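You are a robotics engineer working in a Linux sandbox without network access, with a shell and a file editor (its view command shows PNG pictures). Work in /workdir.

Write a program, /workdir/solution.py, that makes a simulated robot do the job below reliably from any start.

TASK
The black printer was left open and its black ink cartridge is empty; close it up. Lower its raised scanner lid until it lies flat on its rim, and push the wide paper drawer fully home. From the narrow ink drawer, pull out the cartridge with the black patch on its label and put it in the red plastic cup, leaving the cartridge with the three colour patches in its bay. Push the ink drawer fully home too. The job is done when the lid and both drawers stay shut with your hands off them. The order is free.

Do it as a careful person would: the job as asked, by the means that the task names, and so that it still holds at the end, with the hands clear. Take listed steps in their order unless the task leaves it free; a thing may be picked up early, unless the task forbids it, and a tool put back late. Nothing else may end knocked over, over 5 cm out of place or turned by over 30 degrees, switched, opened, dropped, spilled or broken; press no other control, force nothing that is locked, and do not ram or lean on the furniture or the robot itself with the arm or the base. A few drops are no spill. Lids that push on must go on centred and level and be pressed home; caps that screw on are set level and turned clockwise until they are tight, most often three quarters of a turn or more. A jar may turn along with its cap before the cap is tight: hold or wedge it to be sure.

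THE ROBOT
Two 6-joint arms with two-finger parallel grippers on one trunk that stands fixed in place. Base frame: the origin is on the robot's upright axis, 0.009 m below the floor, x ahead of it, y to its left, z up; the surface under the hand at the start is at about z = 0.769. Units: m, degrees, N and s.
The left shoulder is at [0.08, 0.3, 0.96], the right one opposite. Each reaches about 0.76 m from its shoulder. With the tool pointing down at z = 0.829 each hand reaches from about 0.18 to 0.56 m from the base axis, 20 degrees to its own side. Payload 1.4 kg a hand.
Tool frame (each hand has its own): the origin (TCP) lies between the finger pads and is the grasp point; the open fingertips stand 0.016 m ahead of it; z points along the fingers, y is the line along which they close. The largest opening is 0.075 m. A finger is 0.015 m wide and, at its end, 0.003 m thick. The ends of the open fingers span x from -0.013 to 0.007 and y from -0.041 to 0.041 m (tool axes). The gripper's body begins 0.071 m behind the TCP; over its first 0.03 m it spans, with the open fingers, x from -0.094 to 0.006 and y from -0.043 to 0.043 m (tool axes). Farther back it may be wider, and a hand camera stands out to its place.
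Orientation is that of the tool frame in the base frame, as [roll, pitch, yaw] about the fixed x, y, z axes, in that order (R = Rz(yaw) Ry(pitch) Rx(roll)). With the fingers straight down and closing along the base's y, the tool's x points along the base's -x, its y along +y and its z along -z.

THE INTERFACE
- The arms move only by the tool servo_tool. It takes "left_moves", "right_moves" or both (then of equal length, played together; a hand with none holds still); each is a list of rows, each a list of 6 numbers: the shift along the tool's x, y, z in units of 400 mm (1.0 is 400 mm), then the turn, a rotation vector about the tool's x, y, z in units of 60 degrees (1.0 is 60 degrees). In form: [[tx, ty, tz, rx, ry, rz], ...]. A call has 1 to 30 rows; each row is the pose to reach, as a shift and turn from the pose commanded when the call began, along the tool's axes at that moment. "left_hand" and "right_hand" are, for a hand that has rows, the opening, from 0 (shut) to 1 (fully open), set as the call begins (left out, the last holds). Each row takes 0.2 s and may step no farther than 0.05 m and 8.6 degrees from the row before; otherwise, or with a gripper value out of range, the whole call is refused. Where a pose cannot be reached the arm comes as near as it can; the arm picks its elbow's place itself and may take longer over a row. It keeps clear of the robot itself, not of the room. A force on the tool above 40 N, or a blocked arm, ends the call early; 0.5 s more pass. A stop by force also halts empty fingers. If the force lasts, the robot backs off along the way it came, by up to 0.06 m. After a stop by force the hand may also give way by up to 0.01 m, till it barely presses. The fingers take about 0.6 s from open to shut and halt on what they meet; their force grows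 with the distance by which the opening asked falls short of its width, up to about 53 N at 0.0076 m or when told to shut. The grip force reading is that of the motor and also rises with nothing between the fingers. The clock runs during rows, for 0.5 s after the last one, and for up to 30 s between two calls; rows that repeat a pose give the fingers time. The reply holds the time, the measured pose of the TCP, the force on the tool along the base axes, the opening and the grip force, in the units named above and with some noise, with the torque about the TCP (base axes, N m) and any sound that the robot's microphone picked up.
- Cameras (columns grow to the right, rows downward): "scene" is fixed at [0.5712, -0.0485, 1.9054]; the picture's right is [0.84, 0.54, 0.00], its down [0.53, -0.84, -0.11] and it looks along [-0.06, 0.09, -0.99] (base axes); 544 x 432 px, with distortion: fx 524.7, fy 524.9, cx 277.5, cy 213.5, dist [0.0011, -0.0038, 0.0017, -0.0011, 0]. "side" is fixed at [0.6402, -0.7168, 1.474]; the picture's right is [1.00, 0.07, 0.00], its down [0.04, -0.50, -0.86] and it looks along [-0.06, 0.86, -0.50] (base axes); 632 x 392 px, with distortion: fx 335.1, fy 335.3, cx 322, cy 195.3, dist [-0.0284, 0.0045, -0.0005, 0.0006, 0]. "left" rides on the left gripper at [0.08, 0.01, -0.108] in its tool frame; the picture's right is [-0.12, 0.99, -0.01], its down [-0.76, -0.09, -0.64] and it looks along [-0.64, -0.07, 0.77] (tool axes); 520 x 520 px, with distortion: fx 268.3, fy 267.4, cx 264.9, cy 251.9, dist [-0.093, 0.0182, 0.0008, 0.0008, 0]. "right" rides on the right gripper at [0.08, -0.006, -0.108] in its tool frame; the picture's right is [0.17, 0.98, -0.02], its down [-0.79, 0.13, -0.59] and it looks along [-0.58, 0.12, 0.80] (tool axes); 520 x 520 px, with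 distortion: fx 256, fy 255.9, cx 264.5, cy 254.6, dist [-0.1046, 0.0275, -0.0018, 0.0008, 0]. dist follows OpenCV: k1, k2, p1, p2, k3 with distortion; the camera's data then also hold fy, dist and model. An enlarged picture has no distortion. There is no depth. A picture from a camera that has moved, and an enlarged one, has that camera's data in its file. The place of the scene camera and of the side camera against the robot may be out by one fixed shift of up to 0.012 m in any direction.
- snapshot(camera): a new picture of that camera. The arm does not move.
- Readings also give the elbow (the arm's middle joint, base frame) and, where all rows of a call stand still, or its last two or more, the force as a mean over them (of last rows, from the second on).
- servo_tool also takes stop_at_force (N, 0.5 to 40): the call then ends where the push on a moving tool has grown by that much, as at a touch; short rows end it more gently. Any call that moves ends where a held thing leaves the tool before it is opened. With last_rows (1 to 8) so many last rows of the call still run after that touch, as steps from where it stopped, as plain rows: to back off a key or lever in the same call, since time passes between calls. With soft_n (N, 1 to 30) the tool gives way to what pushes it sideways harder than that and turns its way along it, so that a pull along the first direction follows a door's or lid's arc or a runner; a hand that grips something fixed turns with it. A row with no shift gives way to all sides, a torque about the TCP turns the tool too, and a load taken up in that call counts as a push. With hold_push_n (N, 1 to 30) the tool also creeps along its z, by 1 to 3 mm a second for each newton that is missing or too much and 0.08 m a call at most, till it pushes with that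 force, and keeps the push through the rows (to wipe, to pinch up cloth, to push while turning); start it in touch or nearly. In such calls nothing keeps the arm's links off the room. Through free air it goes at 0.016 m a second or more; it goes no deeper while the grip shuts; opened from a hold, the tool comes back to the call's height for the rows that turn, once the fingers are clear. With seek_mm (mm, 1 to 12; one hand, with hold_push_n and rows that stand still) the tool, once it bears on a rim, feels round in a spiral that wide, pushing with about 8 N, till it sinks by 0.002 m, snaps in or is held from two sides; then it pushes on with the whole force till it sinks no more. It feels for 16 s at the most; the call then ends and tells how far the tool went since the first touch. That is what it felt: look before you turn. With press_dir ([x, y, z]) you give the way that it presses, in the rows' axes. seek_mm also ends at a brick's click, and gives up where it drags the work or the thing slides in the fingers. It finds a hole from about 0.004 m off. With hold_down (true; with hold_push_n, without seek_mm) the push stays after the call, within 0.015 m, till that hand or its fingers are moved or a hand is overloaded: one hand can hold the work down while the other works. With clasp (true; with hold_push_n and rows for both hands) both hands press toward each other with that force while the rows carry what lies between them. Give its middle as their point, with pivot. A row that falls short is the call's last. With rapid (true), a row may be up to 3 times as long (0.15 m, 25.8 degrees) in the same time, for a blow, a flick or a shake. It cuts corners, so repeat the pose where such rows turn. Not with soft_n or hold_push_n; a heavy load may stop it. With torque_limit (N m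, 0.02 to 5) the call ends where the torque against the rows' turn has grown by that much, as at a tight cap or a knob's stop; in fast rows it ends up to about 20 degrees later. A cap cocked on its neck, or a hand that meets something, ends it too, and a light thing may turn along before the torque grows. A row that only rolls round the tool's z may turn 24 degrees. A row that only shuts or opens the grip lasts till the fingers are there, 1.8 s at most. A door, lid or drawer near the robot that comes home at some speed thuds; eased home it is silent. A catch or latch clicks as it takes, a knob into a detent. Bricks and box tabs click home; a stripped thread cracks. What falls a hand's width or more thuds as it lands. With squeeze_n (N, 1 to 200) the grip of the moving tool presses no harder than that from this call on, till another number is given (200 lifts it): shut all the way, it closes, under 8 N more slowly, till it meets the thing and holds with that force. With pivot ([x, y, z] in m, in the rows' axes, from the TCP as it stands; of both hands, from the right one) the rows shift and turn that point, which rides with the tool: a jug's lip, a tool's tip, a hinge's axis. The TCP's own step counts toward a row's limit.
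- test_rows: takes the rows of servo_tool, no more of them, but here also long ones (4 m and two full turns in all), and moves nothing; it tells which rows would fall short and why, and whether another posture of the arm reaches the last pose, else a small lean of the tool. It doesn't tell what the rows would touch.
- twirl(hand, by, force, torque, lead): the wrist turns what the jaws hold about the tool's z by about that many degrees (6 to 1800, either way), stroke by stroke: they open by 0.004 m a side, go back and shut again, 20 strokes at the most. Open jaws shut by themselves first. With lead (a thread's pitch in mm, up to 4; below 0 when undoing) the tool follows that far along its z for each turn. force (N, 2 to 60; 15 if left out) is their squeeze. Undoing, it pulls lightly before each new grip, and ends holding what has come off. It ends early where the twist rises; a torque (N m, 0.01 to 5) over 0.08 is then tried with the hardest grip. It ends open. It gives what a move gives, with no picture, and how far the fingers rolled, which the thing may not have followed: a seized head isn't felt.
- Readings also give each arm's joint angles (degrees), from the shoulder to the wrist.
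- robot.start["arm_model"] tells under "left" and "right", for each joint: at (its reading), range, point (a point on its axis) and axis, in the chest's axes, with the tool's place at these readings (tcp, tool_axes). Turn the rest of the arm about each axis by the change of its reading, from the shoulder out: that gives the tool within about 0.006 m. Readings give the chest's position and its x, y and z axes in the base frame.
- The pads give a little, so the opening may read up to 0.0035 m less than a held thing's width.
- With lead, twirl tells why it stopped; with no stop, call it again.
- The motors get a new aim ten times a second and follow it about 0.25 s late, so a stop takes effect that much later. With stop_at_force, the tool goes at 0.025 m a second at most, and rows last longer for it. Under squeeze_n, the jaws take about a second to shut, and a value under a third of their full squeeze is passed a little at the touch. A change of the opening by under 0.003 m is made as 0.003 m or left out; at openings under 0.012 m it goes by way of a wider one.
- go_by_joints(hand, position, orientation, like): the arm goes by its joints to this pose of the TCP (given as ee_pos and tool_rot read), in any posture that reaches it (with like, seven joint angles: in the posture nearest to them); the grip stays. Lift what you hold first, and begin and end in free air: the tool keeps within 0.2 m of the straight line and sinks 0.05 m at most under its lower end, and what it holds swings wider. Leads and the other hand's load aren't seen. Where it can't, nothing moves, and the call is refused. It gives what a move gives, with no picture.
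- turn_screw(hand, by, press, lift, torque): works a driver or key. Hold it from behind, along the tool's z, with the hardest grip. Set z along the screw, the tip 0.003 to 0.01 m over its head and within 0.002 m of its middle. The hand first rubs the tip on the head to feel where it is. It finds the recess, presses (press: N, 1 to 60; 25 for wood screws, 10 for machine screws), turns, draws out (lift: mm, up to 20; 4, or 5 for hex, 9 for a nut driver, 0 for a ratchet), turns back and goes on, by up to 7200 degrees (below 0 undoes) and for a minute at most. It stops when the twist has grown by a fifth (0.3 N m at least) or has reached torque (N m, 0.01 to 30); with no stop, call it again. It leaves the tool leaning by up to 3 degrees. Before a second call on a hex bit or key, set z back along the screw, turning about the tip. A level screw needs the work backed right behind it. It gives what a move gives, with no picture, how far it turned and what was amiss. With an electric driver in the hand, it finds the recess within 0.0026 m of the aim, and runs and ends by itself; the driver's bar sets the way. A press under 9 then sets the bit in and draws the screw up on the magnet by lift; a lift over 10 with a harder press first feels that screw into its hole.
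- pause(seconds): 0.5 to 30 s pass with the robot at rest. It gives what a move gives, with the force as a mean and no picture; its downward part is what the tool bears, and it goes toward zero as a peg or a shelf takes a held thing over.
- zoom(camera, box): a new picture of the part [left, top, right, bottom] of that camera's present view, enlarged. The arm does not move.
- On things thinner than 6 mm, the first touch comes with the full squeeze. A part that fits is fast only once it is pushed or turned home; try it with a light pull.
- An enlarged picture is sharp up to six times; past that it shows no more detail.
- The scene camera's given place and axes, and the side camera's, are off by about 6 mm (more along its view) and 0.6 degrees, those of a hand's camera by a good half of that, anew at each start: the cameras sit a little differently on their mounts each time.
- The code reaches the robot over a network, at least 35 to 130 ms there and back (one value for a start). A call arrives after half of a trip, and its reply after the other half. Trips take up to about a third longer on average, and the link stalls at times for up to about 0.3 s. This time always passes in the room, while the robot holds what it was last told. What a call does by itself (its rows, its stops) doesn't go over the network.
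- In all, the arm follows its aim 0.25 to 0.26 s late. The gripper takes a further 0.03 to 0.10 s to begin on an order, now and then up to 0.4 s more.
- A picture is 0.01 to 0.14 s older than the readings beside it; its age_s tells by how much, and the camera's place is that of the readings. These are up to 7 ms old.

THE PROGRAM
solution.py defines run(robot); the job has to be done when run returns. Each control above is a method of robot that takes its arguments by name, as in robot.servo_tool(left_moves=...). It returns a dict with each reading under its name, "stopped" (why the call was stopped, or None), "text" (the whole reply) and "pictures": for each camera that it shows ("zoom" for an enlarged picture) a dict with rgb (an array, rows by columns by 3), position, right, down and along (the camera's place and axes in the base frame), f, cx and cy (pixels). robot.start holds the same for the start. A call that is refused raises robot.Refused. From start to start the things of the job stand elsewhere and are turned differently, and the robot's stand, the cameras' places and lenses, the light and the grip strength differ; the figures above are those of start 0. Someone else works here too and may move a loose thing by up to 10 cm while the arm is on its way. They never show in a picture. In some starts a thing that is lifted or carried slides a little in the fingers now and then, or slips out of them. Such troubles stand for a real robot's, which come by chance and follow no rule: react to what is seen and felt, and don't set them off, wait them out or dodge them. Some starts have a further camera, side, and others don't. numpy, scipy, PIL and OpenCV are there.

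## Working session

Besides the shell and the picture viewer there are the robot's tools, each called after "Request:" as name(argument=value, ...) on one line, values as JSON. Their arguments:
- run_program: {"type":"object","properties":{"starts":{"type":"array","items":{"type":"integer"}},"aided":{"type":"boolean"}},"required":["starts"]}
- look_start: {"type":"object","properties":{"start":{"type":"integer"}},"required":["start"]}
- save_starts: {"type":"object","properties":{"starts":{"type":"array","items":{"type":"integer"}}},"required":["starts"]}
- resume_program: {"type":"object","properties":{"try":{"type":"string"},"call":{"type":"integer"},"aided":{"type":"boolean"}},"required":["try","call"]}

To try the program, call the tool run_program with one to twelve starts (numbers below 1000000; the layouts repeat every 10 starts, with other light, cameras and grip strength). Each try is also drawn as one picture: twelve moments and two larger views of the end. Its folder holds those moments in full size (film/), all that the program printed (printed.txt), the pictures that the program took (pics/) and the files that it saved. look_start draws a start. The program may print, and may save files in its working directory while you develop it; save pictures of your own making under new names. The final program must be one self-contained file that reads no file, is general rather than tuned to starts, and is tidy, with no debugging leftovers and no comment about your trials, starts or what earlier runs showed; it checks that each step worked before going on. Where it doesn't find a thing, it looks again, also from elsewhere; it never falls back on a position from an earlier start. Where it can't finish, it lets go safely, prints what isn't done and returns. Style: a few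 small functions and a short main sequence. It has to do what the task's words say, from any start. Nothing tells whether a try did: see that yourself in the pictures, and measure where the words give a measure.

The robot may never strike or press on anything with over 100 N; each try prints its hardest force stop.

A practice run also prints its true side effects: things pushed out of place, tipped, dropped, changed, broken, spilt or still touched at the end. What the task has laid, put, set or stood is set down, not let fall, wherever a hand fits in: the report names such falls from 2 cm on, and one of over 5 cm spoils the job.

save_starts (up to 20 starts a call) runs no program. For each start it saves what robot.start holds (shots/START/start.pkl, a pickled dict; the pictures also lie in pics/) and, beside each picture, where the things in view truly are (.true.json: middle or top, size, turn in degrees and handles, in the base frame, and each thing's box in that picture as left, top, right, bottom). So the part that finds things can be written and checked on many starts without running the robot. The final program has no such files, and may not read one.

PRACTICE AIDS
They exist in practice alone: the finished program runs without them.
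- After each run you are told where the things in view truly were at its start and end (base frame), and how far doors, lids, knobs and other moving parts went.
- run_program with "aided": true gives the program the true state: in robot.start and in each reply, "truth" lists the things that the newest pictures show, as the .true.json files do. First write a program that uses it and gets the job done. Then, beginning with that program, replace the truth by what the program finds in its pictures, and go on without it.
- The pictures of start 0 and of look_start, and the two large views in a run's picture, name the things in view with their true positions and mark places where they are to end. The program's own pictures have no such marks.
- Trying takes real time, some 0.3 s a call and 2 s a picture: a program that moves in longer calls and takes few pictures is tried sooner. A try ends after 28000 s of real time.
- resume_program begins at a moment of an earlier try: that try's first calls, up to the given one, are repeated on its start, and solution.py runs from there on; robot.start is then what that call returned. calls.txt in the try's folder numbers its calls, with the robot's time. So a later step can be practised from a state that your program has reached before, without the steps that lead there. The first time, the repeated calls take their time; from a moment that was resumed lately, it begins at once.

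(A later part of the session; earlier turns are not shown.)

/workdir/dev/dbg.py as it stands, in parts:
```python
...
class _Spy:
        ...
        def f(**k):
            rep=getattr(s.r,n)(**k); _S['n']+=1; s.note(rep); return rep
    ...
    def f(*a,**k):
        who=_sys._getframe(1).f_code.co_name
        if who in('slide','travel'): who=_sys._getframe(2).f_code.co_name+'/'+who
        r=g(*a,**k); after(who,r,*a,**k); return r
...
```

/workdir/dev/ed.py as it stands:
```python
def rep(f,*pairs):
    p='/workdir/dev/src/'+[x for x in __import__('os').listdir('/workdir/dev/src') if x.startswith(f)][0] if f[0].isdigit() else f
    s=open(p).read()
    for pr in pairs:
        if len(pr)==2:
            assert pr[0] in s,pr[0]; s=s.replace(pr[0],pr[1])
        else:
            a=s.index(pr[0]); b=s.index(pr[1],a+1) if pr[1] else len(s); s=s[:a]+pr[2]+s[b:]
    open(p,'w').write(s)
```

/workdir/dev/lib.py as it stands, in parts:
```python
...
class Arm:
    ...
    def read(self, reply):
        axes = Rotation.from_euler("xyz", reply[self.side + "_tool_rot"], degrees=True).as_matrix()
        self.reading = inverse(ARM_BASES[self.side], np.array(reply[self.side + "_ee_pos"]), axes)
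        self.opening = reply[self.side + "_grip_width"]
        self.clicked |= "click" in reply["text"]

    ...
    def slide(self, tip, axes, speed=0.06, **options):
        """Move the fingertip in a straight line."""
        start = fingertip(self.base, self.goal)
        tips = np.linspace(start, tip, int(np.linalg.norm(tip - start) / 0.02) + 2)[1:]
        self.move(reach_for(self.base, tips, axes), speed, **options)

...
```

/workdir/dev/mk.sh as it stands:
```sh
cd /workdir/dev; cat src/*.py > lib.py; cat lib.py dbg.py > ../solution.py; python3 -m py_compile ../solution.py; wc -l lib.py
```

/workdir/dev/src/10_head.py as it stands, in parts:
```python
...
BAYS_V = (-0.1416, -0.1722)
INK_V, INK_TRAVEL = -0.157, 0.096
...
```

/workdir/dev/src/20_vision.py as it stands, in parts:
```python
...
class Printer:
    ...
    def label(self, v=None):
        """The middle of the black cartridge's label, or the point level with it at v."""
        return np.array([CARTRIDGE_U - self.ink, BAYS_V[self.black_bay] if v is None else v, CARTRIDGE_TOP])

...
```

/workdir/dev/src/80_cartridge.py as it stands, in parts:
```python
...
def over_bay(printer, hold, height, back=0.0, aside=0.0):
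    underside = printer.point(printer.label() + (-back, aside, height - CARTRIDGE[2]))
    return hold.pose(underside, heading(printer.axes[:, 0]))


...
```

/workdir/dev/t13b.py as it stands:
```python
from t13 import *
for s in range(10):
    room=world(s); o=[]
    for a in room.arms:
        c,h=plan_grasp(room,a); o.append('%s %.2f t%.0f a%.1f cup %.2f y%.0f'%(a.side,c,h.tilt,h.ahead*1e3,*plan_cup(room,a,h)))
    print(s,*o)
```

```bash
cd /workdir/dev; python3 - <<'E'
from ed import rep
rep('40',("             ((-0.002 - printer.ink, -0.189, 0), (0, -0.125, 0.068)),\n","             ((-0.014 - printer.ink, -0.189, 0), (0, -0.125, 0.044)),\n             ((-0.002 - printer.ink, -0.189, 0), (0.003 - printer.ink, -0.125, 0.073)),\n             printer.label(BAYS_V[1 - printer.black_bay]) + ((-0.026, 0, -0.046), (0.026, 0, 0)),\n"))
rep('80',("GRASP_OPENING = 0.031","GRASP_OPENING = 0.029"),
("    aside = np.sign(BAYS_V[printer.black_bay] - INK_V) * 0.0022  # centres one finger between the cartridges\n","    outward = np.sign(BAYS_V[printer.black_bay] - INK_V)\n"),
("0.004, aside), rest=2)","0.004, 0.001 * outward), rest=2)"),
("    for height, tolerance in ((0.028, 0.003), (0.018, 0.0012), (0.009, 0.002), (0, 0.0025)):\n        arm.slide(*over_bay(printer, hold, height, 0, aside), 0.03)",
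"    # The inner finger enters midway between the cartridges, and moves over as its thicker part follows.\n    for height, aside, tolerance in np.array([(28, 1, 3), (18, 1, 1.5), (9, 1.5, 2.5), (0, 2.8, 2.5)]) / 1000:\n        arm.slide(*over_bay(printer, hold, height, 0, aside * outward), 0.03)"))
E
sh mk.sh; python3 t13b.py | cut -c1-90
```

```text
1021 lib.py
0 left 1.04 t51 a-0.2 cup 6.96 y-45 right 1.06 t52 a-0.0 cup 0.00 y11
1 left 1.31 t51 a-3.6 cup 4.99 y-87 right 1.31 t51 a-3.6 cup 0.11 y51
2 left 1.30 t51 a-3.4 cup 0.13 y-91 right 1.31 t51 a-3.4 cup 0.13 y79
3 left 1.08 t51 a-0.8 cup 0.01 y-71 right 1.08 t51 a-0.6 cup 0.13 y93
4 left 1.34 t51 a-4.0 cup 0.00 y-48 right 1.34 t51 a-4.0 cup 0.02 y19
5 left 1.09 t49 a-1.0 cup 0.11 y47 right 225.37 t40 a-9.2 cup 5.80 y90
6 left 0.77 t51 a3.2 cup 9.06 y-47 right 0.78 t51 a3.2 cup 0.00 y8
7 left 1.37 t51 a-4.2 cup 0.01 y-46 right 1.37 t51 a-4.2 cup 0.01 y17
8 left 1.20 t48 a-1.8 cup 0.09 y-40 right 205.19 t40 a4.0 cup 6.47 y61
9 left 0.77 t51 a3.1 cup 0.00 y-62 right 73.33 t46 a4.0 cup 0.08 y68
```

```bash
cd /workdir/dev; cat > summ.py <<'E'
import sys,glob,re
for d in sorted(glob.glob(f'/workdir/runs/{sys.argv[1]}_*'),key=lambda d:int(d.split('start')[1])):
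    L=open(d+'/out.txt').read().split('\n'); print('==',d.split('/')[-1],open(d+'/printed.txt').read().strip()[-200:] if glob.glob(d+'/printed.txt') else '')
    c=None; last=None; o=[]; cups=[]; F=[]
    for i,l in enumerate(L):
        m=re.search(r' c\[([^]]*)\] t(\d+) cup\[([^]]*)\]',l)
        if m:
            c=[float(x) for x in m[1].split()]+[float(m[2])]; k=[int(x) for x in m[3].split()]
            if not cups or max(abs(a-b) for a,b in zip(k,cups[-1][1]))>2: cups.append((l.split()[0],k))
        t=re.search(r'tip\[([^]]*)\] err\[([^]]*)\].* op([-\d.]+)',l)
        if t and c and re.search('pull|put|pick|carry|lower',l) and float(t[3])<26:
            tip=[float(x) for x in t[1].split()]; r=[round(c[j]-tip[j]) for j in range(3)]+[round(c[3]),round(float(t[3]))]
            if not last or max(abs(a-b) for a,b in zip(r,last))>4: o.append(f"{l.split()[0]}{l.split()[1]} {l.split()[2][:4]} z{c[2]:.0f}{r}"); last=r
        if 'heard' in l:
            n=L[i+1]; f=re.search(r' F([\d.]+)',n); t=re.search(r'tip\[([^]]*)\]',n); F.append(l.split(':')[1]+(' F'+f[1] if f else '')+(' [%d %d %d]'%tuple(round(float(x)) for x in t[1].split()) if t else ''))
        if 'STOP' in l or 'cup None' in l or 'mount False' in l or 'Error' in l: print('  ',l[:150])
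    if o: print('  ',' '.join(o).replace(', ',' '),'| cup',' '.join(f'{n}{k}' for n,k in cups).replace(',',''))
    print('  ',*F)
E
```

```text
(no output)
```

Request:
run_program(starts=[10,11,12,13,14,16,17,18,9], aided=true)

```text
start 10: the program ran to its end; ended at 23 s after 13 calls; force stops 0; side effects: none; picture: runs/010_start10/film.png
truly, at the start (base frame, m): printer scanner lid middle [0.826, 0.171, 0.982], turned to 28.0 degrees (shut 0.0, open 70.0); printer paper drawer middle [0.707, 0.168, 0.779], slid to 0.08 (shut 0.0, open 0.29); black ink cartridge middle [0.606, 0.025, 0.812], turned 91.0 degrees; plastic cup middle [0.565, -0.203, 0.803], turned 39.0 degrees; printer ink drawer middle [0.611, 0.009, 0.802], slid to 0.0966 (shut 0.0, open 0.1); power adapter middle [0.401, 0.422, 0.707], turned -103.0 degrees; printer power key middle [0.623, 0.278, 0.876], slid to -0.0 (shut 0.0, open 0.003); printer copy key middle [0.623, 0.25, 0.876], slid to -0.0 (shut 0.0, open 0.003); printer photo key middle [0.624, 0.222, 0.876], slid to -0.0 (shut 0.0, open 0.003); printer scan key middle [0.625, 0.194, 0.876], slid to -0.0 (shut 0.0, open 0.003); printer test page key middle [0.625, 0.167, 0.876], slid to -0.0 (shut 0.0, open 0.003); printer head clean key middle [0.626, 0.139, 0.876], slid to -0.0 (shut 0.0, open 0.003); black tape roll middle [0.544, 0.503, 0.692], turned 3.0 degrees; wooden plaque middle [0.421, 0.595, 0.681], turned -93.0 degrees; stack of copy paper middle [0.715, 0.168, 0.784], turned -89.0 degrees; colour ink cartridge middle [0.607, -0.006, 0.812], turned -89.0 degrees
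truly, at the end (base frame, m): printer scanner lid middle [0.826, 0.171, 0.982], turned to 28.0 degrees (shut 0.0, open 70.0); printer paper drawer middle [0.707, 0.168, 0.779], slid to 0.08 (shut 0.0, open 0.29); black ink cartridge middle [0.606, 0.025, 0.812], turned 91.0 degrees; plastic cup middle [0.565, -0.203, 0.803], turned 39.0 degrees; printer ink drawer middle [0.611, 0.009, 0.802], slid to 0.0966 (shut 0.0, open 0.1); printer head clean key middle [0.626, 0.139, 0.876], slid to -0.0 (shut 0.0, open 0.003); printer test page key middle [0.625, 0.167, 0.876], slid to -0.0 (shut 0.0, open 0.003); colour ink cartridge middle [0.607, -0.006, 0.812], turned -89.0 degrees; printer scan key middle [0.625, 0.194, 0.876], slid to -0.0 (shut 0.0, open 0.003); printer photo key middle [0.624, 0.222, 0.876], slid to -0.0 (shut 0.0, open 0.003); printer copy key middle [0.623, 0.25, 0.876], slid to -0.0 (shut 0.0, open 0.003); printer power key middle [0.623, 0.278, 0.876], slid to -0.0 (shut 0.0, open 0.003); stack of copy paper middle [0.715, 0.168, 0.784], turned -89.0 degrees; printer output tray middle [0.77, 0.17, 0.805], slid to 0.0 (shut 0.0, open 0.15); printer middle [0.794, 0.17, 0.833], turned -89.0 degrees
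truly, parts that move: printer scanner lid turns from 0 (shut) to 70 (open) degrees: 28 at the start, 28 to 28 on the way, 28 at the end; printer paper drawer slides from 0 (shut) to 290 (open) mm: 80 at the start, 80 to 80 on the way, 80 at the end; printer ink drawer slides from 0 (shut) to 100 (open) mm: 96.6 at the start, 96.6 to 96.6 on the way, 96.6 at the end; printer power key slides from 0 (shut) to 3 (open) mm: -0 at the start, -0 to -0 on the way, -0 at the end; printer copy key slides from 0 (shut) to 3 (open) mm: -0 at the start, -0 to -0 on the way, -0 at the end; printer photo key slides from 0 (shut) to 3 (open) mm: -0 at the start, -0 to -0 on the way, -0 at the end; printer scan key slides from 0 (shut) to 3 (open) mm: -0 at the start, -0 to -0 on the way, -0 at the end; printer test page key slides from 0 (shut) to 3 (open) mm: -0 at the start, -0 to -0 on the way, -0 at the end
CRASH ^^^
  File "solution.py", line 447, in skeleton
    links = [base + SHOULDER_OUT * out, UPPER_ARM * lean(q[1]),
             ~~~~~^~~~~~~~~~~~~~~~~~~~
numpy._core._exceptions._UFuncNoLoopError: ufunc 'add' did not contain a loop with signature matching types (dtype('<U4'), dtype('float64')) -> None

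start 11: the program ran to its end; ended at 24 s after 13 calls; force stops 0; side effects: none; picture: runs/010_start11/film.png
truly, at the start (base frame, m): printer scanner lid middle [0.735, 0.192, 0.979], turned to 28.5 degrees (shut 0.0, open 70.0); printer paper drawer middle [0.616, 0.189, 0.775], slid to 0.08 (shut 0.0, open 0.29); black ink cartridge middle [0.519, 0.046, 0.808], turned -89.0 degrees; plastic cup middle [0.396, -0.27, 0.799], turned 66.0 degrees; printer ink drawer middle [0.523, 0.031, 0.797], slid to 0.0932 (shut 0.0, open 0.1); printer power key middle [0.532, 0.3, 0.872], slid to -0.0 (shut 0.0, open 0.003); printer copy key middle [0.532, 0.272, 0.872], slid to -0.0 (shut 0.0, open 0.003); printer photo key middle [0.533, 0.244, 0.872], slid to -0.0 (shut 0.0, open 0.003); printer scan key middle [0.534, 0.216, 0.872], slid to -0.0 (shut 0.0, open 0.003); printer test page key middle [0.534, 0.188, 0.872], slid to -0.0 (shut 0.0, open 0.003); printer head clean key middle [0.535, 0.16, 0.872], slid to -0.0 (shut 0.0, open 0.003); power adapter middle [0.344, 0.439, 0.686], turned 155.0 degrees; stack of copy paper middle [0.624, 0.19, 0.779], turned -89.0 degrees; statement envelope middle [0.651, -0.36, 0.766], turned -52.0 degrees; black tape roll middle [0.452, 0.524, 0.688], turned -177.0 degrees; printer output tray middle [0.678, 0.191, 0.8], slid to 0.0 (shut 0.0, open 0.15)
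truly, at the end (base frame, m): printer scanner lid middle [0.735, 0.192, 0.979], turned to 28.5 degrees (shut 0.0, open 70.0); printer paper drawer middle [0.616, 0.189, 0.775], slid to 0.08 (shut 0.0, open 0.29); black ink cartridge middle [0.519, 0.046, 0.808], turned -89.0 degrees; plastic cup middle [0.396, -0.27, 0.799], turned 66.0 degrees; printer ink drawer middle [0.523, 0.031, 0.797], slid to 0.0932 (shut 0.0, open 0.1); printer head clean key middle [0.535, 0.16, 0.872], slid to -0.0 (shut 0.0, open 0.003); colour ink cartridge middle [0.519, 0.015, 0.808], turned -89.0 degrees; printer test page key middle [0.534, 0.188, 0.872], slid to -0.0 (shut 0.0, open 0.003); printer scan key middle [0.534, 0.216, 0.872], slid to -0.0 (shut 0.0, open 0.003); printer photo key middle [0.533, 0.244, 0.872], slid to -0.0 (shut 0.0, open 0.003); printer copy key middle [0.532, 0.272, 0.872], slid to -0.0 (shut 0.0, open 0.003); printer power key middle [0.532, 0.3, 0.872], slid to -0.0 (shut 0.0, open 0.003); stack of copy paper middle [0.624, 0.19, 0.779], turned -89.0 degrees; printer output tray middle [0.678, 0.191, 0.8], slid to 0.0 (shut 0.0, open 0.15); printer middle [0.702, 0.191, 0.828], turned -89.0 degrees; statement envelope middle [0.651, -0.36, 0.766], turned -52.0 degrees
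truly, parts that move: printer scanner lid turns from 0 (shut) to 70 (open) degrees: 28.5 at the start, 28.5 to 28.5 on the way, 28.5 at the end; printer paper drawer slides from 0 (shut) to 290 (open) mm: 80 at the start, 80 to 80 on the way, 80 at the end; printer ink drawer slides from 0 (shut) to 100 (open) mm: 93.2 at the start, 93.2 to 93.2 on the way, 93.2 at the end; printer power key slides from 0 (shut) to 3 (open) mm: -0 at the start, -0 to -0 on the way, -0 at the end; printer copy key slides from 0 (shut) to 3 (open) mm: -0 at the start, -0 to -0 on the way, -0 at the end; printer photo key slides from 0 (shut) to 3 (open) mm: -0 at the start, -0 to -0 on the way, -0 at the end; printer scan key slides from 0 (shut) to 3 (open) mm: -0 at the start, -0 to -0 on the way, -0 at the end; printer test page key slides from 0 (shut) to 3 (open) mm: -0 at the start, -0 to -0 on the way, -0 at the end
CRASH ^^^
  File "solution.py", line 447, in skeleton
    links = [base + SHOULDER_OUT * out, UPPER_ARM * lean(q[1]),
             ~~~~~^~~~~~~~~~~~~~~~~~~~
numpy._core._exceptions._UFuncNoLoopError: ufunc 'add' did not contain a loop with signature matching types (dtype('<U4'), dtype('float64')) -> None

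start 12: the program ran to its end; ended at 20 s after 13 calls; force stops 0; side effects: none; picture: runs/010_start12/film.png
truly, at the start (base frame, m): printer scanner lid middle [0.759, 0.171, 0.983], turned to 30.0 degrees (shut 0.0, open 70.0); printer paper drawer middle [0.638, 0.182, 0.775], slid to 0.08 (shut 0.0, open 0.29); black ink cartridge middle [0.525, 0.051, 0.808], turned -96.0 degrees; plastic cup middle [0.33, -0.215, 0.799], turned -56.0 degrees; printer ink drawer middle [0.527, 0.035, 0.797], slid to 0.0933 (shut 0.0, open 0.1); printer copy key middle [0.565, 0.274, 0.872], slid to -0.0 (shut 0.0, open 0.003); printer power key middle [0.568, 0.302, 0.872], slid to -0.0 (shut 0.0, open 0.003); printer photo key middle [0.562, 0.246, 0.872], slid to -0.0 (shut 0.0, open 0.003); printer scan key middle [0.56, 0.218, 0.872], slid to -0.0 (shut 0.0, open 0.003); printer test page key middle [0.557, 0.19, 0.872], slid to -0.0 (shut 0.0, open 0.003); printer head clean key middle [0.554, 0.162, 0.872], slid to -0.0 (shut 0.0, open 0.003); power adapter middle [0.35, 0.451, 0.707], turned -124.0 degrees; perforated monitor riser middle [0.673, -0.303, 0.821], turned -103.0 degrees; stack of copy paper middle [0.646, 0.182, 0.779], turned -96.0 degrees; colour ink cartridge middle [0.522, 0.021, 0.808], turned -96.0 degrees; statement envelope middle [0.7, -0.339, 0.766], turned -53.0 degrees
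truly, at the end (base frame, m): printer scanner lid middle [0.759, 0.171, 0.983], turned to 30.0 degrees (shut 0.0, open 70.0); printer paper drawer middle [0.638, 0.182, 0.775], slid to 0.08 (shut 0.0, open 0.29); black ink cartridge middle [0.525, 0.051, 0.808], turned -96.0 degrees; plastic cup middle [0.33, -0.215, 0.799], turned -56.0 degrees; printer ink drawer middle [0.527, 0.035, 0.797], slid to 0.0933 (shut 0.0, open 0.1); printer head clean key middle [0.554, 0.162, 0.872], slid to -0.0 (shut 0.0, open 0.003); printer test page key middle [0.557, 0.19, 0.872], slid to -0.0 (shut 0.0, open 0.003); colour ink cartridge middle [0.522, 0.021, 0.808], turned -96.0 degrees; printer scan key middle [0.56, 0.218, 0.872], slid to -0.0 (shut 0.0, open 0.003); printer photo key middle [0.562, 0.246, 0.872], slid to -0.0 (shut 0.0, open 0.003); printer copy key middle [0.565, 0.274, 0.872], slid to -0.0 (shut 0.0, open 0.003); printer power key middle [0.568, 0.302, 0.872], slid to -0.0 (shut 0.0, open 0.003); stack of copy paper middle [0.646, 0.182, 0.779], turned -96.0 degrees; printer output tray middle [0.701, 0.176, 0.8], slid to 0.0 (shut 0.0, open 0.15); printer middle [0.724, 0.174, 0.828], turned -96.0 degrees; perforated monitor riser middle [0.673, -0.303, 0.821], turned -103.0 degrees
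truly, parts that move: printer scanner lid turns from 0 (shut) to 70 (open) degrees: 30 at the start, 30 to 30 on the way, 30 at the end; printer paper drawer slides from 0 (shut) to 290 (open) mm: 80 at the start, 80 to 80 on the way, 80 at the end; printer ink drawer slides from 0 (shut) to 100 (open) mm: 93.3 at the start, 93.3 to 93.3 on the way, 93.3 at the end; printer copy key slides from 0 (shut) to 3 (open) mm: -0 at the start, -0 to -0 on the way, -0 at the end; printer power key slides from 0 (shut) to 3 (open) mm: -0 at the start, -0 to -0 on the way, -0 at the end; printer photo key slides from 0 (shut) to 3 (open) mm: -0 at the start, -0 to -0 on the way, -0 at the end; printer scan key slides from 0 (shut) to 3 (open) mm: -0 at the start, -0 to -0 on the way, -0 at the end; printer test page key slides from 0 (shut) to 3 (open) mm: -0 at the start, -0 to -0 on the way, -0 at the end
CRASH ^^^
  File "solution.py", line 447, in skeleton
    links = [base + SHOULDER_OUT * out, UPPER_ARM * lean(q[1]),
             ~~~~~^~~~~~~~~~~~~~~~~~~~
numpy._core._exceptions._UFuncNoLoopError: ufunc 'add' did not contain a loop with signature matching types (dtype('<U4'), dtype('float64')) -> None

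start 13: the program ran to its end; ended at 22 s after 13 calls; force stops 0; side effects: none; picture: runs/010_start13/film.png
truly, at the start (base frame, m): printer scanner lid middle [0.704, 0.101, 0.976], turned to 27.1 degrees (shut 0.0, open 70.0); printer paper drawer middle [0.587, 0.098, 0.776], slid to 0.08 (shut 0.0, open 0.29); black ink cartridge middle [0.487, -0.046, 0.809], turned 92.0 degrees; plastic cup middle [0.318, -0.129, 0.8], turned 23.0 degrees; printer ink drawer middle [0.492, -0.061, 0.798], slid to 0.0961 (shut 0.0, open 0.1); printer power key middle [0.502, 0.208, 0.873], slid to -0.0 (shut 0.0, open 0.003); printer copy key middle [0.503, 0.18, 0.873], slid to -0.0 (shut 0.0, open 0.003); printer photo key middle [0.503, 0.152, 0.873], slid to -0.0 (shut 0.0, open 0.003); printer scan key middle [0.504, 0.124, 0.873], slid to -0.0 (shut 0.0, open 0.003); power adapter middle [0.298, 0.364, 0.709], turned -110.0 degrees; printer test page key middle [0.505, 0.096, 0.873], slid to -0.0 (shut 0.0, open 0.003); black tape roll middle [0.421, 0.432, 0.688], turned 3.0 degrees; colour ink cartridge middle [0.488, -0.077, 0.809], turned -88.0 degrees; printer head clean key middle [0.506, 0.068, 0.873], slid to -0.0 (shut 0.0, open 0.003); statement envelope middle [0.61, -0.434, 0.767], turned -131.0 degrees; stack of copy paper middle [0.594, 0.098, 0.78], turned -88.0 degrees
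truly, at the end (base frame, m): printer scanner lid middle [0.704, 0.101, 0.976], turned to 27.1 degrees (shut 0.0, open 70.0); printer paper drawer middle [0.587, 0.098, 0.776], slid to 0.08 (shut 0.0, open 0.29); black ink cartridge middle [0.487, -0.046, 0.809], turned 92.0 degrees; plastic cup middle [0.318, -0.129, 0.8], turned 23.0 degrees; printer ink drawer middle [0.492, -0.061, 0.798], slid to 0.0961 (shut 0.0, open 0.1); printer head clean key middle [0.506, 0.068, 0.873], slid to -0.0 (shut 0.0, open 0.003); printer test page key middle [0.505, 0.096, 0.873], slid to -0.0 (shut 0.0, open 0.003); printer scan key middle [0.504, 0.124, 0.873], slid to -0.0 (shut 0.0, open 0.003); colour ink cartridge middle [0.488, -0.077, 0.809], turned -88.0 degrees; printer photo key middle [0.503, 0.152, 0.873], slid to -0.0 (shut 0.0, open 0.003); printer copy key middle [0.503, 0.18, 0.873], slid to -0.0 (shut 0.0, open 0.003); printer power key middle [0.502, 0.208, 0.873], slid to -0.0 (shut 0.0, open 0.003); stack of copy paper middle [0.594, 0.098, 0.78], turned -88.0 degrees; printer output tray middle [0.649, 0.1, 0.801], slid to 0.0 (shut 0.0, open 0.15); printer middle [0.673, 0.1, 0.829], turned -88.0 degrees; statement envelope middle [0.61, -0.434, 0.767], turned -131.0 degrees
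truly, parts that move: printer scanner lid turns from 0 (shut) to 70 (open) degrees: 27.1 at the start, 27.1 to 27.1 on the way, 27.1 at the end; printer paper drawer slides from 0 (shut) to 290 (open) mm: 80 at the start, 80 to 80 on the way, 80 at the end; printer ink drawer slides from 0 (shut) to 100 (open) mm: 96.1 at the start, 96.1 to 96.1 on the way, 96.1 at the end; printer power key slides from 0 (shut) to 3 (open) mm: -0 at the start, -0 to -0 on the way, -0 at the end; printer copy key slides from 0 (shut) to 3 (open) mm: -0 at the start, -0 to -0 on the way, -0 at the end; printer photo key slides from 0 (shut) to 3 (open) mm: -0 at the start, -0 to -0 on the way, -0 at the end; printer scan key slides from 0 (shut) to 3 (open) mm: -0 at the start, -0 to -0 on the way, -0 at the end; printer test page key slides from 0 (shut) to 3 (open) mm: -0 at the start, -0 to -0 on the way, -0 at the end
CRASH ^^^
  File "solution.py", line 447, in skeleton
    links = [base + SHOULDER_OUT * out, UPPER_ARM * lean(q[1]),
             ~~~~~^~~~~~~~~~~~~~~~~~~~
numpy._core._exceptions._UFuncNoLoopError: ufunc 'add' did not contain a loop with signature matching types (dtype('<U4'), dtype('float64')) -> None

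start 14: the program ran to its end; ended at 24 s after 13 calls; force stops 0; side effects: none; picture: runs/010_start14/film.png
truly, at the start (base frame, m): printer scanner lid middle [0.815, 0.096, 0.97], turned to 30.0 degrees (shut 0.0, open 70.0); printer paper drawer middle [0.694, 0.107, 0.763], slid to 0.08 (shut 0.0, open 0.29); black ink cartridge middle [0.582, -0.025, 0.796], turned -95.0 degrees; plastic cup middle [0.469, -0.156, 0.787], turned -142.0 degrees; printer ink drawer middle [0.585, -0.04, 0.785], slid to 0.0929 (shut 0.0, open 0.1); printer power key middle [0.623, 0.226, 0.86], slid to -0.0 (shut 0.0, open 0.003); power adapter middle [0.457, 0.397, 0.673], turned 133.0 degrees; printer copy key middle [0.621, 0.198, 0.86], slid to -0.0 (shut 0.0, open 0.003); printer photo key middle [0.618, 0.17, 0.86], slid to -0.0 (shut 0.0, open 0.003); printer scan key middle [0.615, 0.143, 0.86], slid to -0.0 (shut 0.0, open 0.003); printer test page key middle [0.613, 0.115, 0.86], slid to -0.0 (shut 0.0, open 0.003); printer head clean key middle [0.61, 0.087, 0.86], slid to -0.0 (shut 0.0, open 0.003); black tape roll middle [0.57, 0.458, 0.676], turned -4.0 degrees; colour ink cartridge middle [0.579, -0.055, 0.796], turned -95.0 degrees; perforated monitor riser middle [0.714, -0.394, 0.808], turned -78.0 degrees; statement envelope middle [0.69, -0.405, 0.754], turned -105.0 degrees
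truly, at the end (base frame, m): printer scanner lid middle [0.815, 0.096, 0.97], turned to 30.0 degrees (shut 0.0, open 70.0); printer paper drawer middle [0.694, 0.107, 0.763], slid to 0.08 (shut 0.0, open 0.29); black ink cartridge middle [0.582, -0.025, 0.796], turned -95.0 degrees; plastic cup middle [0.469, -0.156, 0.787], turned -142.0 degrees; printer ink drawer middle [0.585, -0.04, 0.785], slid to 0.0929 (shut 0.0, open 0.1); printer head clean key middle [0.61, 0.087, 0.86], slid to -0.0 (shut 0.0, open 0.003); printer test page key middle [0.613, 0.115, 0.86], slid to -0.0 (shut 0.0, open 0.003); printer scan key middle [0.615, 0.143, 0.86], slid to -0.0 (shut 0.0, open 0.003); colour ink cartridge middle [0.579, -0.055, 0.796], turned -95.0 degrees; printer photo key middle [0.618, 0.17, 0.86], slid to -0.0 (shut 0.0, open 0.003); printer copy key middle [0.621, 0.198, 0.86], slid to -0.0 (shut 0.0, open 0.003); printer power key middle [0.623, 0.226, 0.86], slid to -0.0 (shut 0.0, open 0.003); stack of copy paper middle [0.702, 0.106, 0.767], turned -95.0 degrees; printer output tray middle [0.757, 0.101, 0.788], slid to 0.0 (shut 0.0, open 0.15); printer middle [0.781, 0.099, 0.816], turned -95.0 degrees; perforated monitor riser middle [0.714, -0.394, 0.808], turned -78.0 degrees
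truly, parts that move: printer scanner lid turns from 0 (shut) to 70 (open) degrees: 30 at the start, 30 to 30 on the way, 30 at the end; printer paper drawer slides from 0 (shut) to 290 (open) mm: 80 at the start, 80 to 80 on the way, 80 at the end; printer ink drawer slides from 0 (shut) to 100 (open) mm: 92.9 at the start, 92.9 to 92.9 on the way, 92.9 at the end; printer power key slides from 0 (shut) to 3 (open) mm: -0 at the start, -0 to -0 on the way, -0 at the end; printer copy key slides from 0 (shut) to 3 (open) mm: -0 at the start, -0 to -0 on the way, -0 at the end; printer photo key slides from 0 (shut) to 3 (open) mm: -0 at the start, -0 to -0 on the way, -0 at the end; printer scan key slides from 0 (shut) to 3 (open) mm: -0 at the start, -0 to -0 on the way, -0 at the end; printer test page key slides from 0 (shut) to 3 (open) mm: -0 at the start, -0 to -0 on the way, -0 at the end
CRASH ^^^
  File "solution.py", line 447, in skeleton
    links = [base + SHOULDER_OUT * out, UPPER_ARM * lean(q[1]),
             ~~~~~^~~~~~~~~~~~~~~~~~~~
numpy._core._exceptions._UFuncNoLoopError: ufunc 'add' did not contain a loop with signature matching types (dtype('<U4'), dtype('float64')) -> None

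start 16: the program ran to its end; ended at 22 s after 13 calls; force stops 0; side effects: none; picture: runs/010_start16/film.png
truly, at the start (base frame, m): printer scanner lid middle [0.849, 0.1, 0.983], turned to 32.2 degrees (shut 0.0, open 70.0); printer paper drawer middle [0.725, 0.114, 0.77], slid to 0.08 (shut 0.0, open 0.29); black ink cartridge middle [0.602, -0.014, 0.803], turned 83.0 degrees; plastic cup middle [0.562, -0.233, 0.795], turned 107.0 degrees; printer ink drawer middle [0.605, -0.03, 0.793], slid to 0.1 (shut 0.0, open 0.1); power adapter middle [0.475, 0.409, 0.681], turned 172.0 degrees; printer power key middle [0.656, 0.235, 0.867], slid to -0.0 (shut 0.0, open 0.003); printer copy key middle [0.653, 0.207, 0.867], slid to -0.0 (shut 0.0, open 0.003); printer photo key middle [0.65, 0.179, 0.867], slid to -0.0 (shut 0.0, open 0.003); printer scan key middle [0.647, 0.152, 0.867], slid to -0.0 (shut 0.0, open 0.003); printer test page key middle [0.644, 0.124, 0.867], slid to -0.0 (shut 0.0, open 0.003); printer head clean key middle [0.64, 0.096, 0.867], slid to -0.0 (shut 0.0, open 0.003); colour ink cartridge middle [0.599, -0.044, 0.803], turned -97.0 degrees; black tape roll middle [0.608, 0.468, 0.682], turned -5.0 degrees; wooden plaque middle [0.499, 0.576, 0.672], turned -101.0 degrees; perforated monitor riser middle [0.735, -0.467, 0.814], turned -104.0 degrees
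truly, at the end (base frame, m): printer scanner lid middle [0.849, 0.1, 0.983], turned to 32.2 degrees (shut 0.0, open 70.0); printer paper drawer middle [0.725, 0.114, 0.77], slid to 0.08 (shut 0.0, open 0.29); black ink cartridge middle [0.602, -0.014, 0.803], turned 83.0 degrees; plastic cup middle [0.562, -0.233, 0.795], turned 107.0 degrees; printer ink drawer middle [0.605, -0.03, 0.793], slid to 0.1 (shut 0.0, open 0.1); printer head clean key middle [0.64, 0.096, 0.867], slid to -0.0 (shut 0.0, open 0.003); printer test page key middle [0.644, 0.124, 0.867], slid to -0.0 (shut 0.0, open 0.003); colour ink cartridge middle [0.599, -0.044, 0.803], turned -97.0 degrees; printer scan key middle [0.647, 0.152, 0.867], slid to -0.0 (shut 0.0, open 0.003); printer photo key middle [0.65, 0.179, 0.867], slid to -0.0 (shut 0.0, open 0.003); printer copy key middle [0.653, 0.207, 0.867], slid to -0.0 (shut 0.0, open 0.003); printer power key middle [0.656, 0.235, 0.867], slid to -0.0 (shut 0.0, open 0.003); stack of copy paper middle [0.733, 0.114, 0.774], turned -97.0 degrees; printer output tray middle [0.787, 0.107, 0.795], slid to 0.0 (shut 0.0, open 0.15); printer middle [0.811, 0.105, 0.824], turned -97.0 degrees
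truly, parts that move: printer scanner lid turns from 0 (shut) to 70 (open) degrees: 32.2 at the start, 32.2 to 32.2 on the way, 32.2 at the end; printer paper drawer slides from 0 (shut) to 290 (open) mm: 80 at the start, 80 to 80 on the way, 80 at the end; printer ink drawer slides from 0 (shut) to 100 (open) mm: 100 at the start, 100 to 100 on the way, 100 at the end; printer power key slides from 0 (shut) to 3 (open) mm: -0 at the start, -0 to -0 on the way, -0 at the end; printer copy key slides from 0 (shut) to 3 (open) mm: -0 at the start, -0 to -0 on the way, -0 at the end; printer photo key slides from 0 (shut) to 3 (open) mm: -0 at the start, -0 to -0 on the way, -0 at the end; printer scan key slides from 0 (shut) to 3 (open) mm: -0 at the start, -0 to -0 on the way, -0 at the end; printer test page key slides from 0 (shut) to 3 (open) mm: -0 at the start, -0 to -0 on the way, -0 at the end
CRASH ^^^
  File "solution.py", line 447, in skeleton
    links = [base + SHOULDER_OUT * out, UPPER_ARM * lean(q[1]),
             ~~~~~^~~~~~~~~~~~~~~~~~~~
numpy._core._exceptions._UFuncNoLoopError: ufunc 'add' did not contain a loop with signature matching types (dtype('<U4'), dtype('float64')) -> None

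start 17: the program ran to its end; ended at 23 s after 13 calls; force stops 0; side effects: none; picture: runs/010_start17/film.png
truly, at the start (base frame, m): printer scanner lid middle [0.766, 0.2, 0.99], turned to 32.3 degrees (shut 0.0, open 70.0); printer paper drawer middle [0.641, 0.194, 0.777], slid to 0.08 (shut 0.0, open 0.29); black ink cartridge middle [0.549, 0.047, 0.81], turned -87.0 degrees; plastic cup middle [0.51, -0.16, 0.801], turned 95.0 degrees; printer ink drawer middle [0.554, 0.032, 0.799], slid to 0.0925 (shut 0.0, open 0.1); printer power key middle [0.554, 0.301, 0.874], slid to -0.0 (shut 0.0, open 0.003); printer copy key middle [0.555, 0.273, 0.874], slid to -0.0 (shut 0.0, open 0.003); printer photo key middle [0.557, 0.245, 0.874], slid to -0.0 (shut 0.0, open 0.003); printer scan key middle [0.558, 0.218, 0.874], slid to -0.0 (shut 0.0, open 0.003); printer test page key middle [0.559, 0.19, 0.874], slid to -0.0 (shut 0.0, open 0.003); printer head clean key middle [0.561, 0.162, 0.874], slid to -0.0 (shut 0.0, open 0.003); power adapter middle [0.336, 0.444, 0.687], turned -176.0 degrees; stack of copy paper middle [0.649, 0.194, 0.781], turned -87.0 degrees; black tape roll middle [0.468, 0.524, 0.69], turned -176.0 degrees; colour ink cartridge middle [0.55, 0.017, 0.81], turned -87.0 degrees; printer output tray middle [0.704, 0.197, 0.802], slid to 0.0 (shut 0.0, open 0.15)
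truly, at the end (base frame, m): printer scanner lid middle [0.766, 0.2, 0.99], turned to 32.3 degrees (shut 0.0, open 70.0); printer paper drawer middle [0.641, 0.194, 0.777], slid to 0.08 (shut 0.0, open 0.29); black ink cartridge middle [0.549, 0.047, 0.81], turned -87.0 degrees; plastic cup middle [0.51, -0.16, 0.801], turned 95.0 degrees; printer ink drawer middle [0.554, 0.032, 0.799], slid to 0.0925 (shut 0.0, open 0.1); printer head clean key middle [0.561, 0.162, 0.874], slid to -0.0 (shut 0.0, open 0.003); printer test page key middle [0.559, 0.19, 0.874], slid to -0.0 (shut 0.0, open 0.003); colour ink cartridge middle [0.55, 0.017, 0.81], turned -87.0 degrees; printer scan key middle [0.558, 0.218, 0.874], slid to -0.0 (shut 0.0, open 0.003); printer photo key middle [0.557, 0.245, 0.874], slid to -0.0 (shut 0.0, open 0.003); printer copy key middle [0.555, 0.273, 0.874], slid to -0.0 (shut 0.0, open 0.003); printer power key middle [0.554, 0.301, 0.874], slid to -0.0 (shut 0.0, open 0.003); stack of copy paper middle [0.649, 0.194, 0.781], turned -87.0 degrees; printer output tray middle [0.704, 0.197, 0.802], slid to 0.0 (shut 0.0, open 0.15); printer middle [0.727, 0.198, 0.83], turned -87.0 degrees
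truly, parts that move: printer scanner lid turns from 0 (shut) to 70 (open) degrees: 32.3 at the start, 32.3 to 32.3 on the way, 32.3 at the end; printer paper drawer slides from 0 (shut) to 290 (open) mm: 80 at the start, 80 to 80 on the way, 80 at the end; printer ink drawer slides from 0 (shut) to 100 (open) mm: 92.5 at the start, 92.5 to 92.5 on the way, 92.5 at the end; printer power key slides from 0 (shut) to 3 (open) mm: -0 at the start, -0 to -0 on the way, -0 at the end; printer copy key slides from 0 (shut) to 3 (open) mm: -0 at the start, -0 to -0 on the way, -0 at the end; printer photo key slides from 0 (shut) to 3 (open) mm: -0 at the start, -0 to -0 on the way, -0 at the end; printer scan key slides from 0 (shut) to 3 (open) mm: -0 at the start, -0 to -0 on the way, -0 at the end; printer test page key slides from 0 (shut) to 3 (open) mm: -0 at the start, -0 to -0 on the way, -0 at the end
CRASH ^^^
  File "solution.py", line 447, in skeleton
    links = [base + SHOULDER_OUT * out, UPPER_ARM * lean(q[1]),
             ~~~~~^~~~~~~~~~~~~~~~~~~~
numpy._core._exceptions._UFuncNoLoopError: ufunc 'add' did not contain a loop with signature matching types (dtype('<U4'), dtype('float64')) -> None

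start 18: the program ran to its end; ended at 20 s after 13 calls; force stops 0; side effects: none; picture: runs/010_start18/film.png
truly, at the start (base frame, m): printer scanner lid middle [0.383, 0.735, 0.991], turned to 34.2 degrees (shut 0.0, open 70.0); printer paper drawer middle [0.301, 0.637, 0.773], slid to 0.08 (shut 0.0, open 0.29); black ink cartridge middle [0.341, 0.464, 0.806], turned 140.0 degrees; plastic cup middle [0.398, 0.233, 0.797], turned 151.0 degrees; printer ink drawer middle [0.356, 0.457, 0.796], slid to 0.1 (shut 0.0, open 0.1); colour ink cartridge middle [0.365, 0.444, 0.806], turned -40.0 degrees; printer head clean key middle [0.27, 0.556, 0.87], slid to -0.0 (shut 0.0, open 0.003); printer test page key middle [0.249, 0.574, 0.87], slid to -0.0 (shut 0.0, open 0.003); printer scan key middle [0.227, 0.592, 0.87], slid to -0.0 (shut 0.0, open 0.003); desk pencil drawer middle [0.646, 0.163, 0.694], slid to 0.0 (shut 0.0, open 0.28); printer photo key middle [0.206, 0.61, 0.87], slid to -0.0 (shut 0.0, open 0.003); stack of copy paper middle [0.306, 0.643, 0.777], turned -40.0 degrees; perforated monitor riser middle [0.781, 0.325, 0.818], turned -30.0 degrees; printer copy key middle [0.184, 0.628, 0.87], slid to -0.0 (shut 0.0, open 0.003); printer output tray middle [0.342, 0.685, 0.798], slid to 0.0 (shut 0.0, open 0.15); printer power key middle [0.163, 0.646, 0.87], slid to -0.0 (shut 0.0, open 0.003)
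truly, at the end (base frame, m): printer scanner lid middle [0.383, 0.735, 0.991], turned to 34.2 degrees (shut 0.0, open 70.0); printer paper drawer middle [0.301, 0.637, 0.773], slid to 0.08 (shut 0.0, open 0.29); black ink cartridge middle [0.341, 0.464, 0.806], turned 140.0 degrees; plastic cup middle [0.398, 0.233, 0.797], turned 151.0 degrees; printer ink drawer middle [0.356, 0.457, 0.796], slid to 0.1 (shut 0.0, open 0.1); printer head clean key middle [0.27, 0.556, 0.87], slid to -0.0 (shut 0.0, open 0.003); colour ink cartridge middle [0.365, 0.444, 0.806], turned -40.0 degrees; printer test page key middle [0.249, 0.574, 0.87], slid to -0.0 (shut 0.0, open 0.003); printer scan key middle [0.227, 0.592, 0.87], slid to -0.0 (shut 0.0, open 0.003); printer photo key middle [0.206, 0.61, 0.87], slid to -0.0 (shut 0.0, open 0.003); printer copy key middle [0.184, 0.628, 0.87], slid to -0.0 (shut 0.0, open 0.003); printer power key middle [0.163, 0.646, 0.87], slid to -0.0 (shut 0.0, open 0.003); stack of copy paper middle [0.306, 0.643, 0.777], turned -40.0 degrees; printer middle [0.357, 0.703, 0.827], turned -40.0 degrees
truly, parts that move: printer scanner lid turns from 0 (shut) to 70 (open) degrees: 34.2 at the start, 34.2 to 34.2 on the way, 34.2 at the end; printer paper drawer slides from 0 (shut) to 290 (open) mm: 80 at the start, 80 to 80 on the way, 80 at the end; printer ink drawer slides from 0 (shut) to 100 (open) mm: 100 at the start, 100 to 100 on the way, 100 at the end; printer head clean key slides from 0 (shut) to 3 (open) mm: -0 at the start, -0 to -0 on the way, -0 at the end; printer test page key slides from 0 (shut) to 3 (open) mm: -0 at the start, -0 to -0 on the way, -0 at the end; printer scan key slides from 0 (shut) to 3 (open) mm: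 -0 at the start, -0 to -0 on the way, -0 at the end; desk pencil drawer slides from 0 (shut) to 280 (open) mm: 0 at the start, 0 to 0 on the way, 0 at the end; printer photo key slides from 0 (shut) to 3 (open) mm: -0 at the start, -0 to -0 on the way, -0 at the end
CRASH ^^^
  File "solution.py", line 447, in skeleton
    links = [base + SHOULDER_OUT * out, UPPER_ARM * lean(q[1]),
             ~~~~~^~~~~~~~~~~~~~~~~~~~
numpy._core._exceptions._UFuncNoLoopError: ufunc 'add' did not contain a loop with signature matching types (dtype('<U4'), dtype('float64')) -> None

start 9: the program ran to its end; ended at 24 s after 13 calls; force stops 0; side effects: none; picture: runs/010_start9/film.png
truly, at the start (base frame, m): printer scanner lid middle [0.817, -0.041, 0.965], turned to 25.1 degrees (shut 0.0, open 70.0); printer paper drawer middle [0.739, 0.044, 0.769], slid to 0.08 (shut 0.0, open 0.29); black ink cartridge middle [0.562, 0.027, 0.802], turned 43.0 degrees; plastic cup middle [0.346, -0.123, 0.795], turned -28.0 degrees; printer ink drawer middle [0.554, 0.013, 0.791], slid to 0.1 (shut 0.0, open 0.1); perforated monitor riser middle [0.438, -0.355, 0.812], turned -121.0 degrees; statement envelope middle [0.393, -0.413, 0.76], turned -155.0 degrees; printer cord middle [0.606, -0.509, 0.767]; colour ink cartridge middle [0.54, 0.006, 0.802], turned -137.0 degrees; printer head clean key middle [0.663, 0.085, 0.866], slid to -0.0 (shut 0.0, open 0.003); printer test page key middle [0.683, 0.104, 0.866], slid to -0.0 (shut 0.0, open 0.003); printer scan key middle [0.704, 0.123, 0.866], slid to -0.0 (shut 0.0, open 0.003); printer photo key middle [0.725, 0.142, 0.866], slid to -0.0 (shut 0.0, open 0.003); printer copy key middle [0.745, 0.161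, 0.866], slid to -0.0 (shut 0.0, open 0.003); printer power key middle [0.766, 0.18, 0.866], slid to -0.0 (shut 0.0, open 0.003); power adapter middle [0.722, 0.433, 0.704], turned -80.0 degrees
truly, at the end (base frame, m): printer scanner lid middle [0.817, -0.041, 0.965], turned to 25.1 degrees (shut 0.0, open 70.0); printer paper drawer middle [0.739, 0.044, 0.769], slid to 0.08 (shut 0.0, open 0.29); black ink cartridge middle [0.562, 0.027, 0.802], turned 43.0 degrees; plastic cup middle [0.346, -0.123, 0.795], turned -28.0 degrees; printer ink drawer middle [0.554, 0.013, 0.791], slid to 0.1 (shut 0.0, open 0.1); printer head clean key middle [0.663, 0.085, 0.866], slid to -0.0 (shut 0.0, open 0.003); colour ink cartridge middle [0.54, 0.006, 0.802], turned -137.0 degrees; printer test page key middle [0.683, 0.104, 0.866], slid to -0.0 (shut 0.0, open 0.003); printer scan key middle [0.704, 0.123, 0.866], slid to -0.0 (shut 0.0, open 0.003); printer photo key middle [0.725, 0.142, 0.866], slid to -0.0 (shut 0.0, open 0.003); perforated monitor riser middle [0.438, -0.355, 0.812], turned -121.0 degrees; printer copy key middle [0.745, 0.161, 0.866], slid to -0.0 (shut 0.0, open 0.003); printer power key middle [0.766, 0.18, 0.866], slid to -0.0 (shut 0.0, open 0.003); stack of copy paper middle [0.744, 0.038, 0.773], turned -137.0 degrees; printer output tray middle [0.781, -0.002, 0.794], slid to 0.0 (shut 0.0, open 0.15); statement envelope middle [0.393, -0.413, 0.76], turned -155.0 degrees
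truly, parts that move: printer scanner lid turns from 0 (shut) to 70 (open) degrees: 25.1 at the start, 25.1 to 25.1 on the way, 25.1 at the end; printer paper drawer slides from 0 (shut) to 290 (open) mm: 80 at the start, 80 to 80 on the way, 80 at the end; printer ink drawer slides from 0 (shut) to 100 (open) mm: 100 at the start, 100 to 100 on the way, 100 at the end; printer head clean key slides from 0 (shut) to 3 (open) mm: -0 at the start, -0 to -0 on the way, -0 at the end; printer test page key slides from 0 (shut) to 3 (open) mm: -0 at the start, -0 to -0 on the way, -0 at the end; printer scan key slides from 0 (shut) to 3 (open) mm: -0 at the start, -0 to -0 on the way, -0 at the end; printer photo key slides from 0 (shut) to 3 (open) mm: -0 at the start, -0 to -0 on the way, -0 at the end; printer copy key slides from 0 (shut) to 3 (open) mm: -0 at the start, -0 to -0 on the way, -0 at the end
CRASH ^^^
  File "solution.py", line 447, in skeleton
    links = [base + SHOULDER_OUT * out, UPPER_ARM * lean(q[1]),
             ~~~~~^~~~~~~~~~~~~~~~~~~~
numpy._core._exceptions._UFuncNoLoopError: ufunc 'add' did not contain a loop with signature matching types (dtype('<U4'), dtype('float64')) -> None
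```

```bash
cd /workdir/dev; python3 summ.py 010
```

```text
== 010_start9  lean(q[1]),
             ~~~~~^~~~~~~~~~~~~~~~~~~~
numpy._core._exceptions._UFuncNoLoopError: ufunc 'add' did not contain a loop with signature matching types (dtype('<U4'), dtype('float64')) -> None
   numpy._core._exceptions._UFuncNoLoopError: ufunc 'add' did not contain a loop with signature matching types (dtype('<U4'), dtype('float64')) -> None
  
== 010_start10  lean(q[1]),
             ~~~~~^~~~~~~~~~~~~~~~~~~~
numpy._core._exceptions._UFuncNoLoopError: ufunc 'add' did not contain a loop with signature matching types (dtype('<U4'), dtype('float64')) -> None
   numpy._core._exceptions._UFuncNoLoopError: ufunc 'add' did not contain a loop with signature matching types (dtype('<U4'), dtype('float64')) -> None
  
== 010_start11  lean(q[1]),
             ~~~~~^~~~~~~~~~~~~~~~~~~~
numpy._core._exceptions._UFuncNoLoopError: ufunc 'add' did not contain a loop with signature matching types (dtype('<U4'), dtype('float64')) -> None
   numpy._core._exceptions._UFuncNoLoopError: ufunc 'add' did not contain a loop with signature matching types (dtype('<U4'), dtype('float64')) -> None
  
== 010_start12  lean(q[1]),
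             ~~~~~^~~~~~~~~~~~~~~~~~~~
numpy._core._exceptions._UFuncNoLoopError: ufunc 'add' did not contain a loop with signature matching types (dtype('<U4'), dtype('float64')) -> None
   numpy._core._exceptions._UFuncNoLoopError: ufunc 'add' did not contain a loop with signature matching types (dtype('<U4'), dtype('float64')) -> None
  
== 010_start13  lean(q[1]),
             ~~~~~^~~~~~~~~~~~~~~~~~~~
numpy._core._exceptions._UFuncNoLoopError: ufunc 'add' did not contain a loop with signature matching types (dtype('<U4'), dtype('float64')) -> None
   numpy._core._exceptions._UFuncNoLoopError: ufunc 'add' did not contain a loop with signature matching types (dtype('<U4'), dtype('float64')) -> None
  
== 010_start14  lean(q[1]),
             ~~~~~^~~~~~~~~~~~~~~~~~~~
numpy._core._exceptions._UFuncNoLoopError: ufunc 'add' did not contain a loop with signature matching types (dtype('<U4'), dtype('float64')) -> None
   numpy._core._exceptions._UFuncNoLoopError: ufunc 'add' did not contain a loop with signature matching types (dtype('<U4'), dtype('float64')) -> None
  
== 010_start16  lean(q[1]),
             ~~~~~^~~~~~~~~~~~~~~~~~~~
numpy._core._exceptions._UFuncNoLoopError: ufunc 'add' did not contain a loop with signature matching types (dtype('<U4'), dtype('float64')) -> None
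   numpy._core._exceptions._UFuncNoLoopError: ufunc 'add' did not contain a loop with signature matching types (dtype('<U4'), dtype('float64')) -> None
  
== 010_start17  lean(q[1]),
             ~~~~~^~~~~~~~~~~~~~~~~~~~
numpy._core._exceptions._UFuncNoLoopError: ufunc 'add' did not contain a loop with signature matching types (dtype('<U4'), dtype('float64')) -> None
   numpy._core._exceptions._UFuncNoLoopError: ufunc 'add' did not contain a loop with signature matching types (dtype('<U4'), dtype('float64')) -> None
  
== 010_start18  lean(q[1]),
             ~~~~~^~~~~~~~~~~~~~~~~~~~
numpy._core._exceptions._UFuncNoLoopError: ufunc 'add' did not contain a loop with signature matching types (dtype('<U4'), dtype('float64')) -> None
   numpy._core._exceptions._UFuncNoLoopError: ufunc 'add' did not contain a loop with signature matching types (dtype('<U4'), dtype('float64')) -> None
  
```

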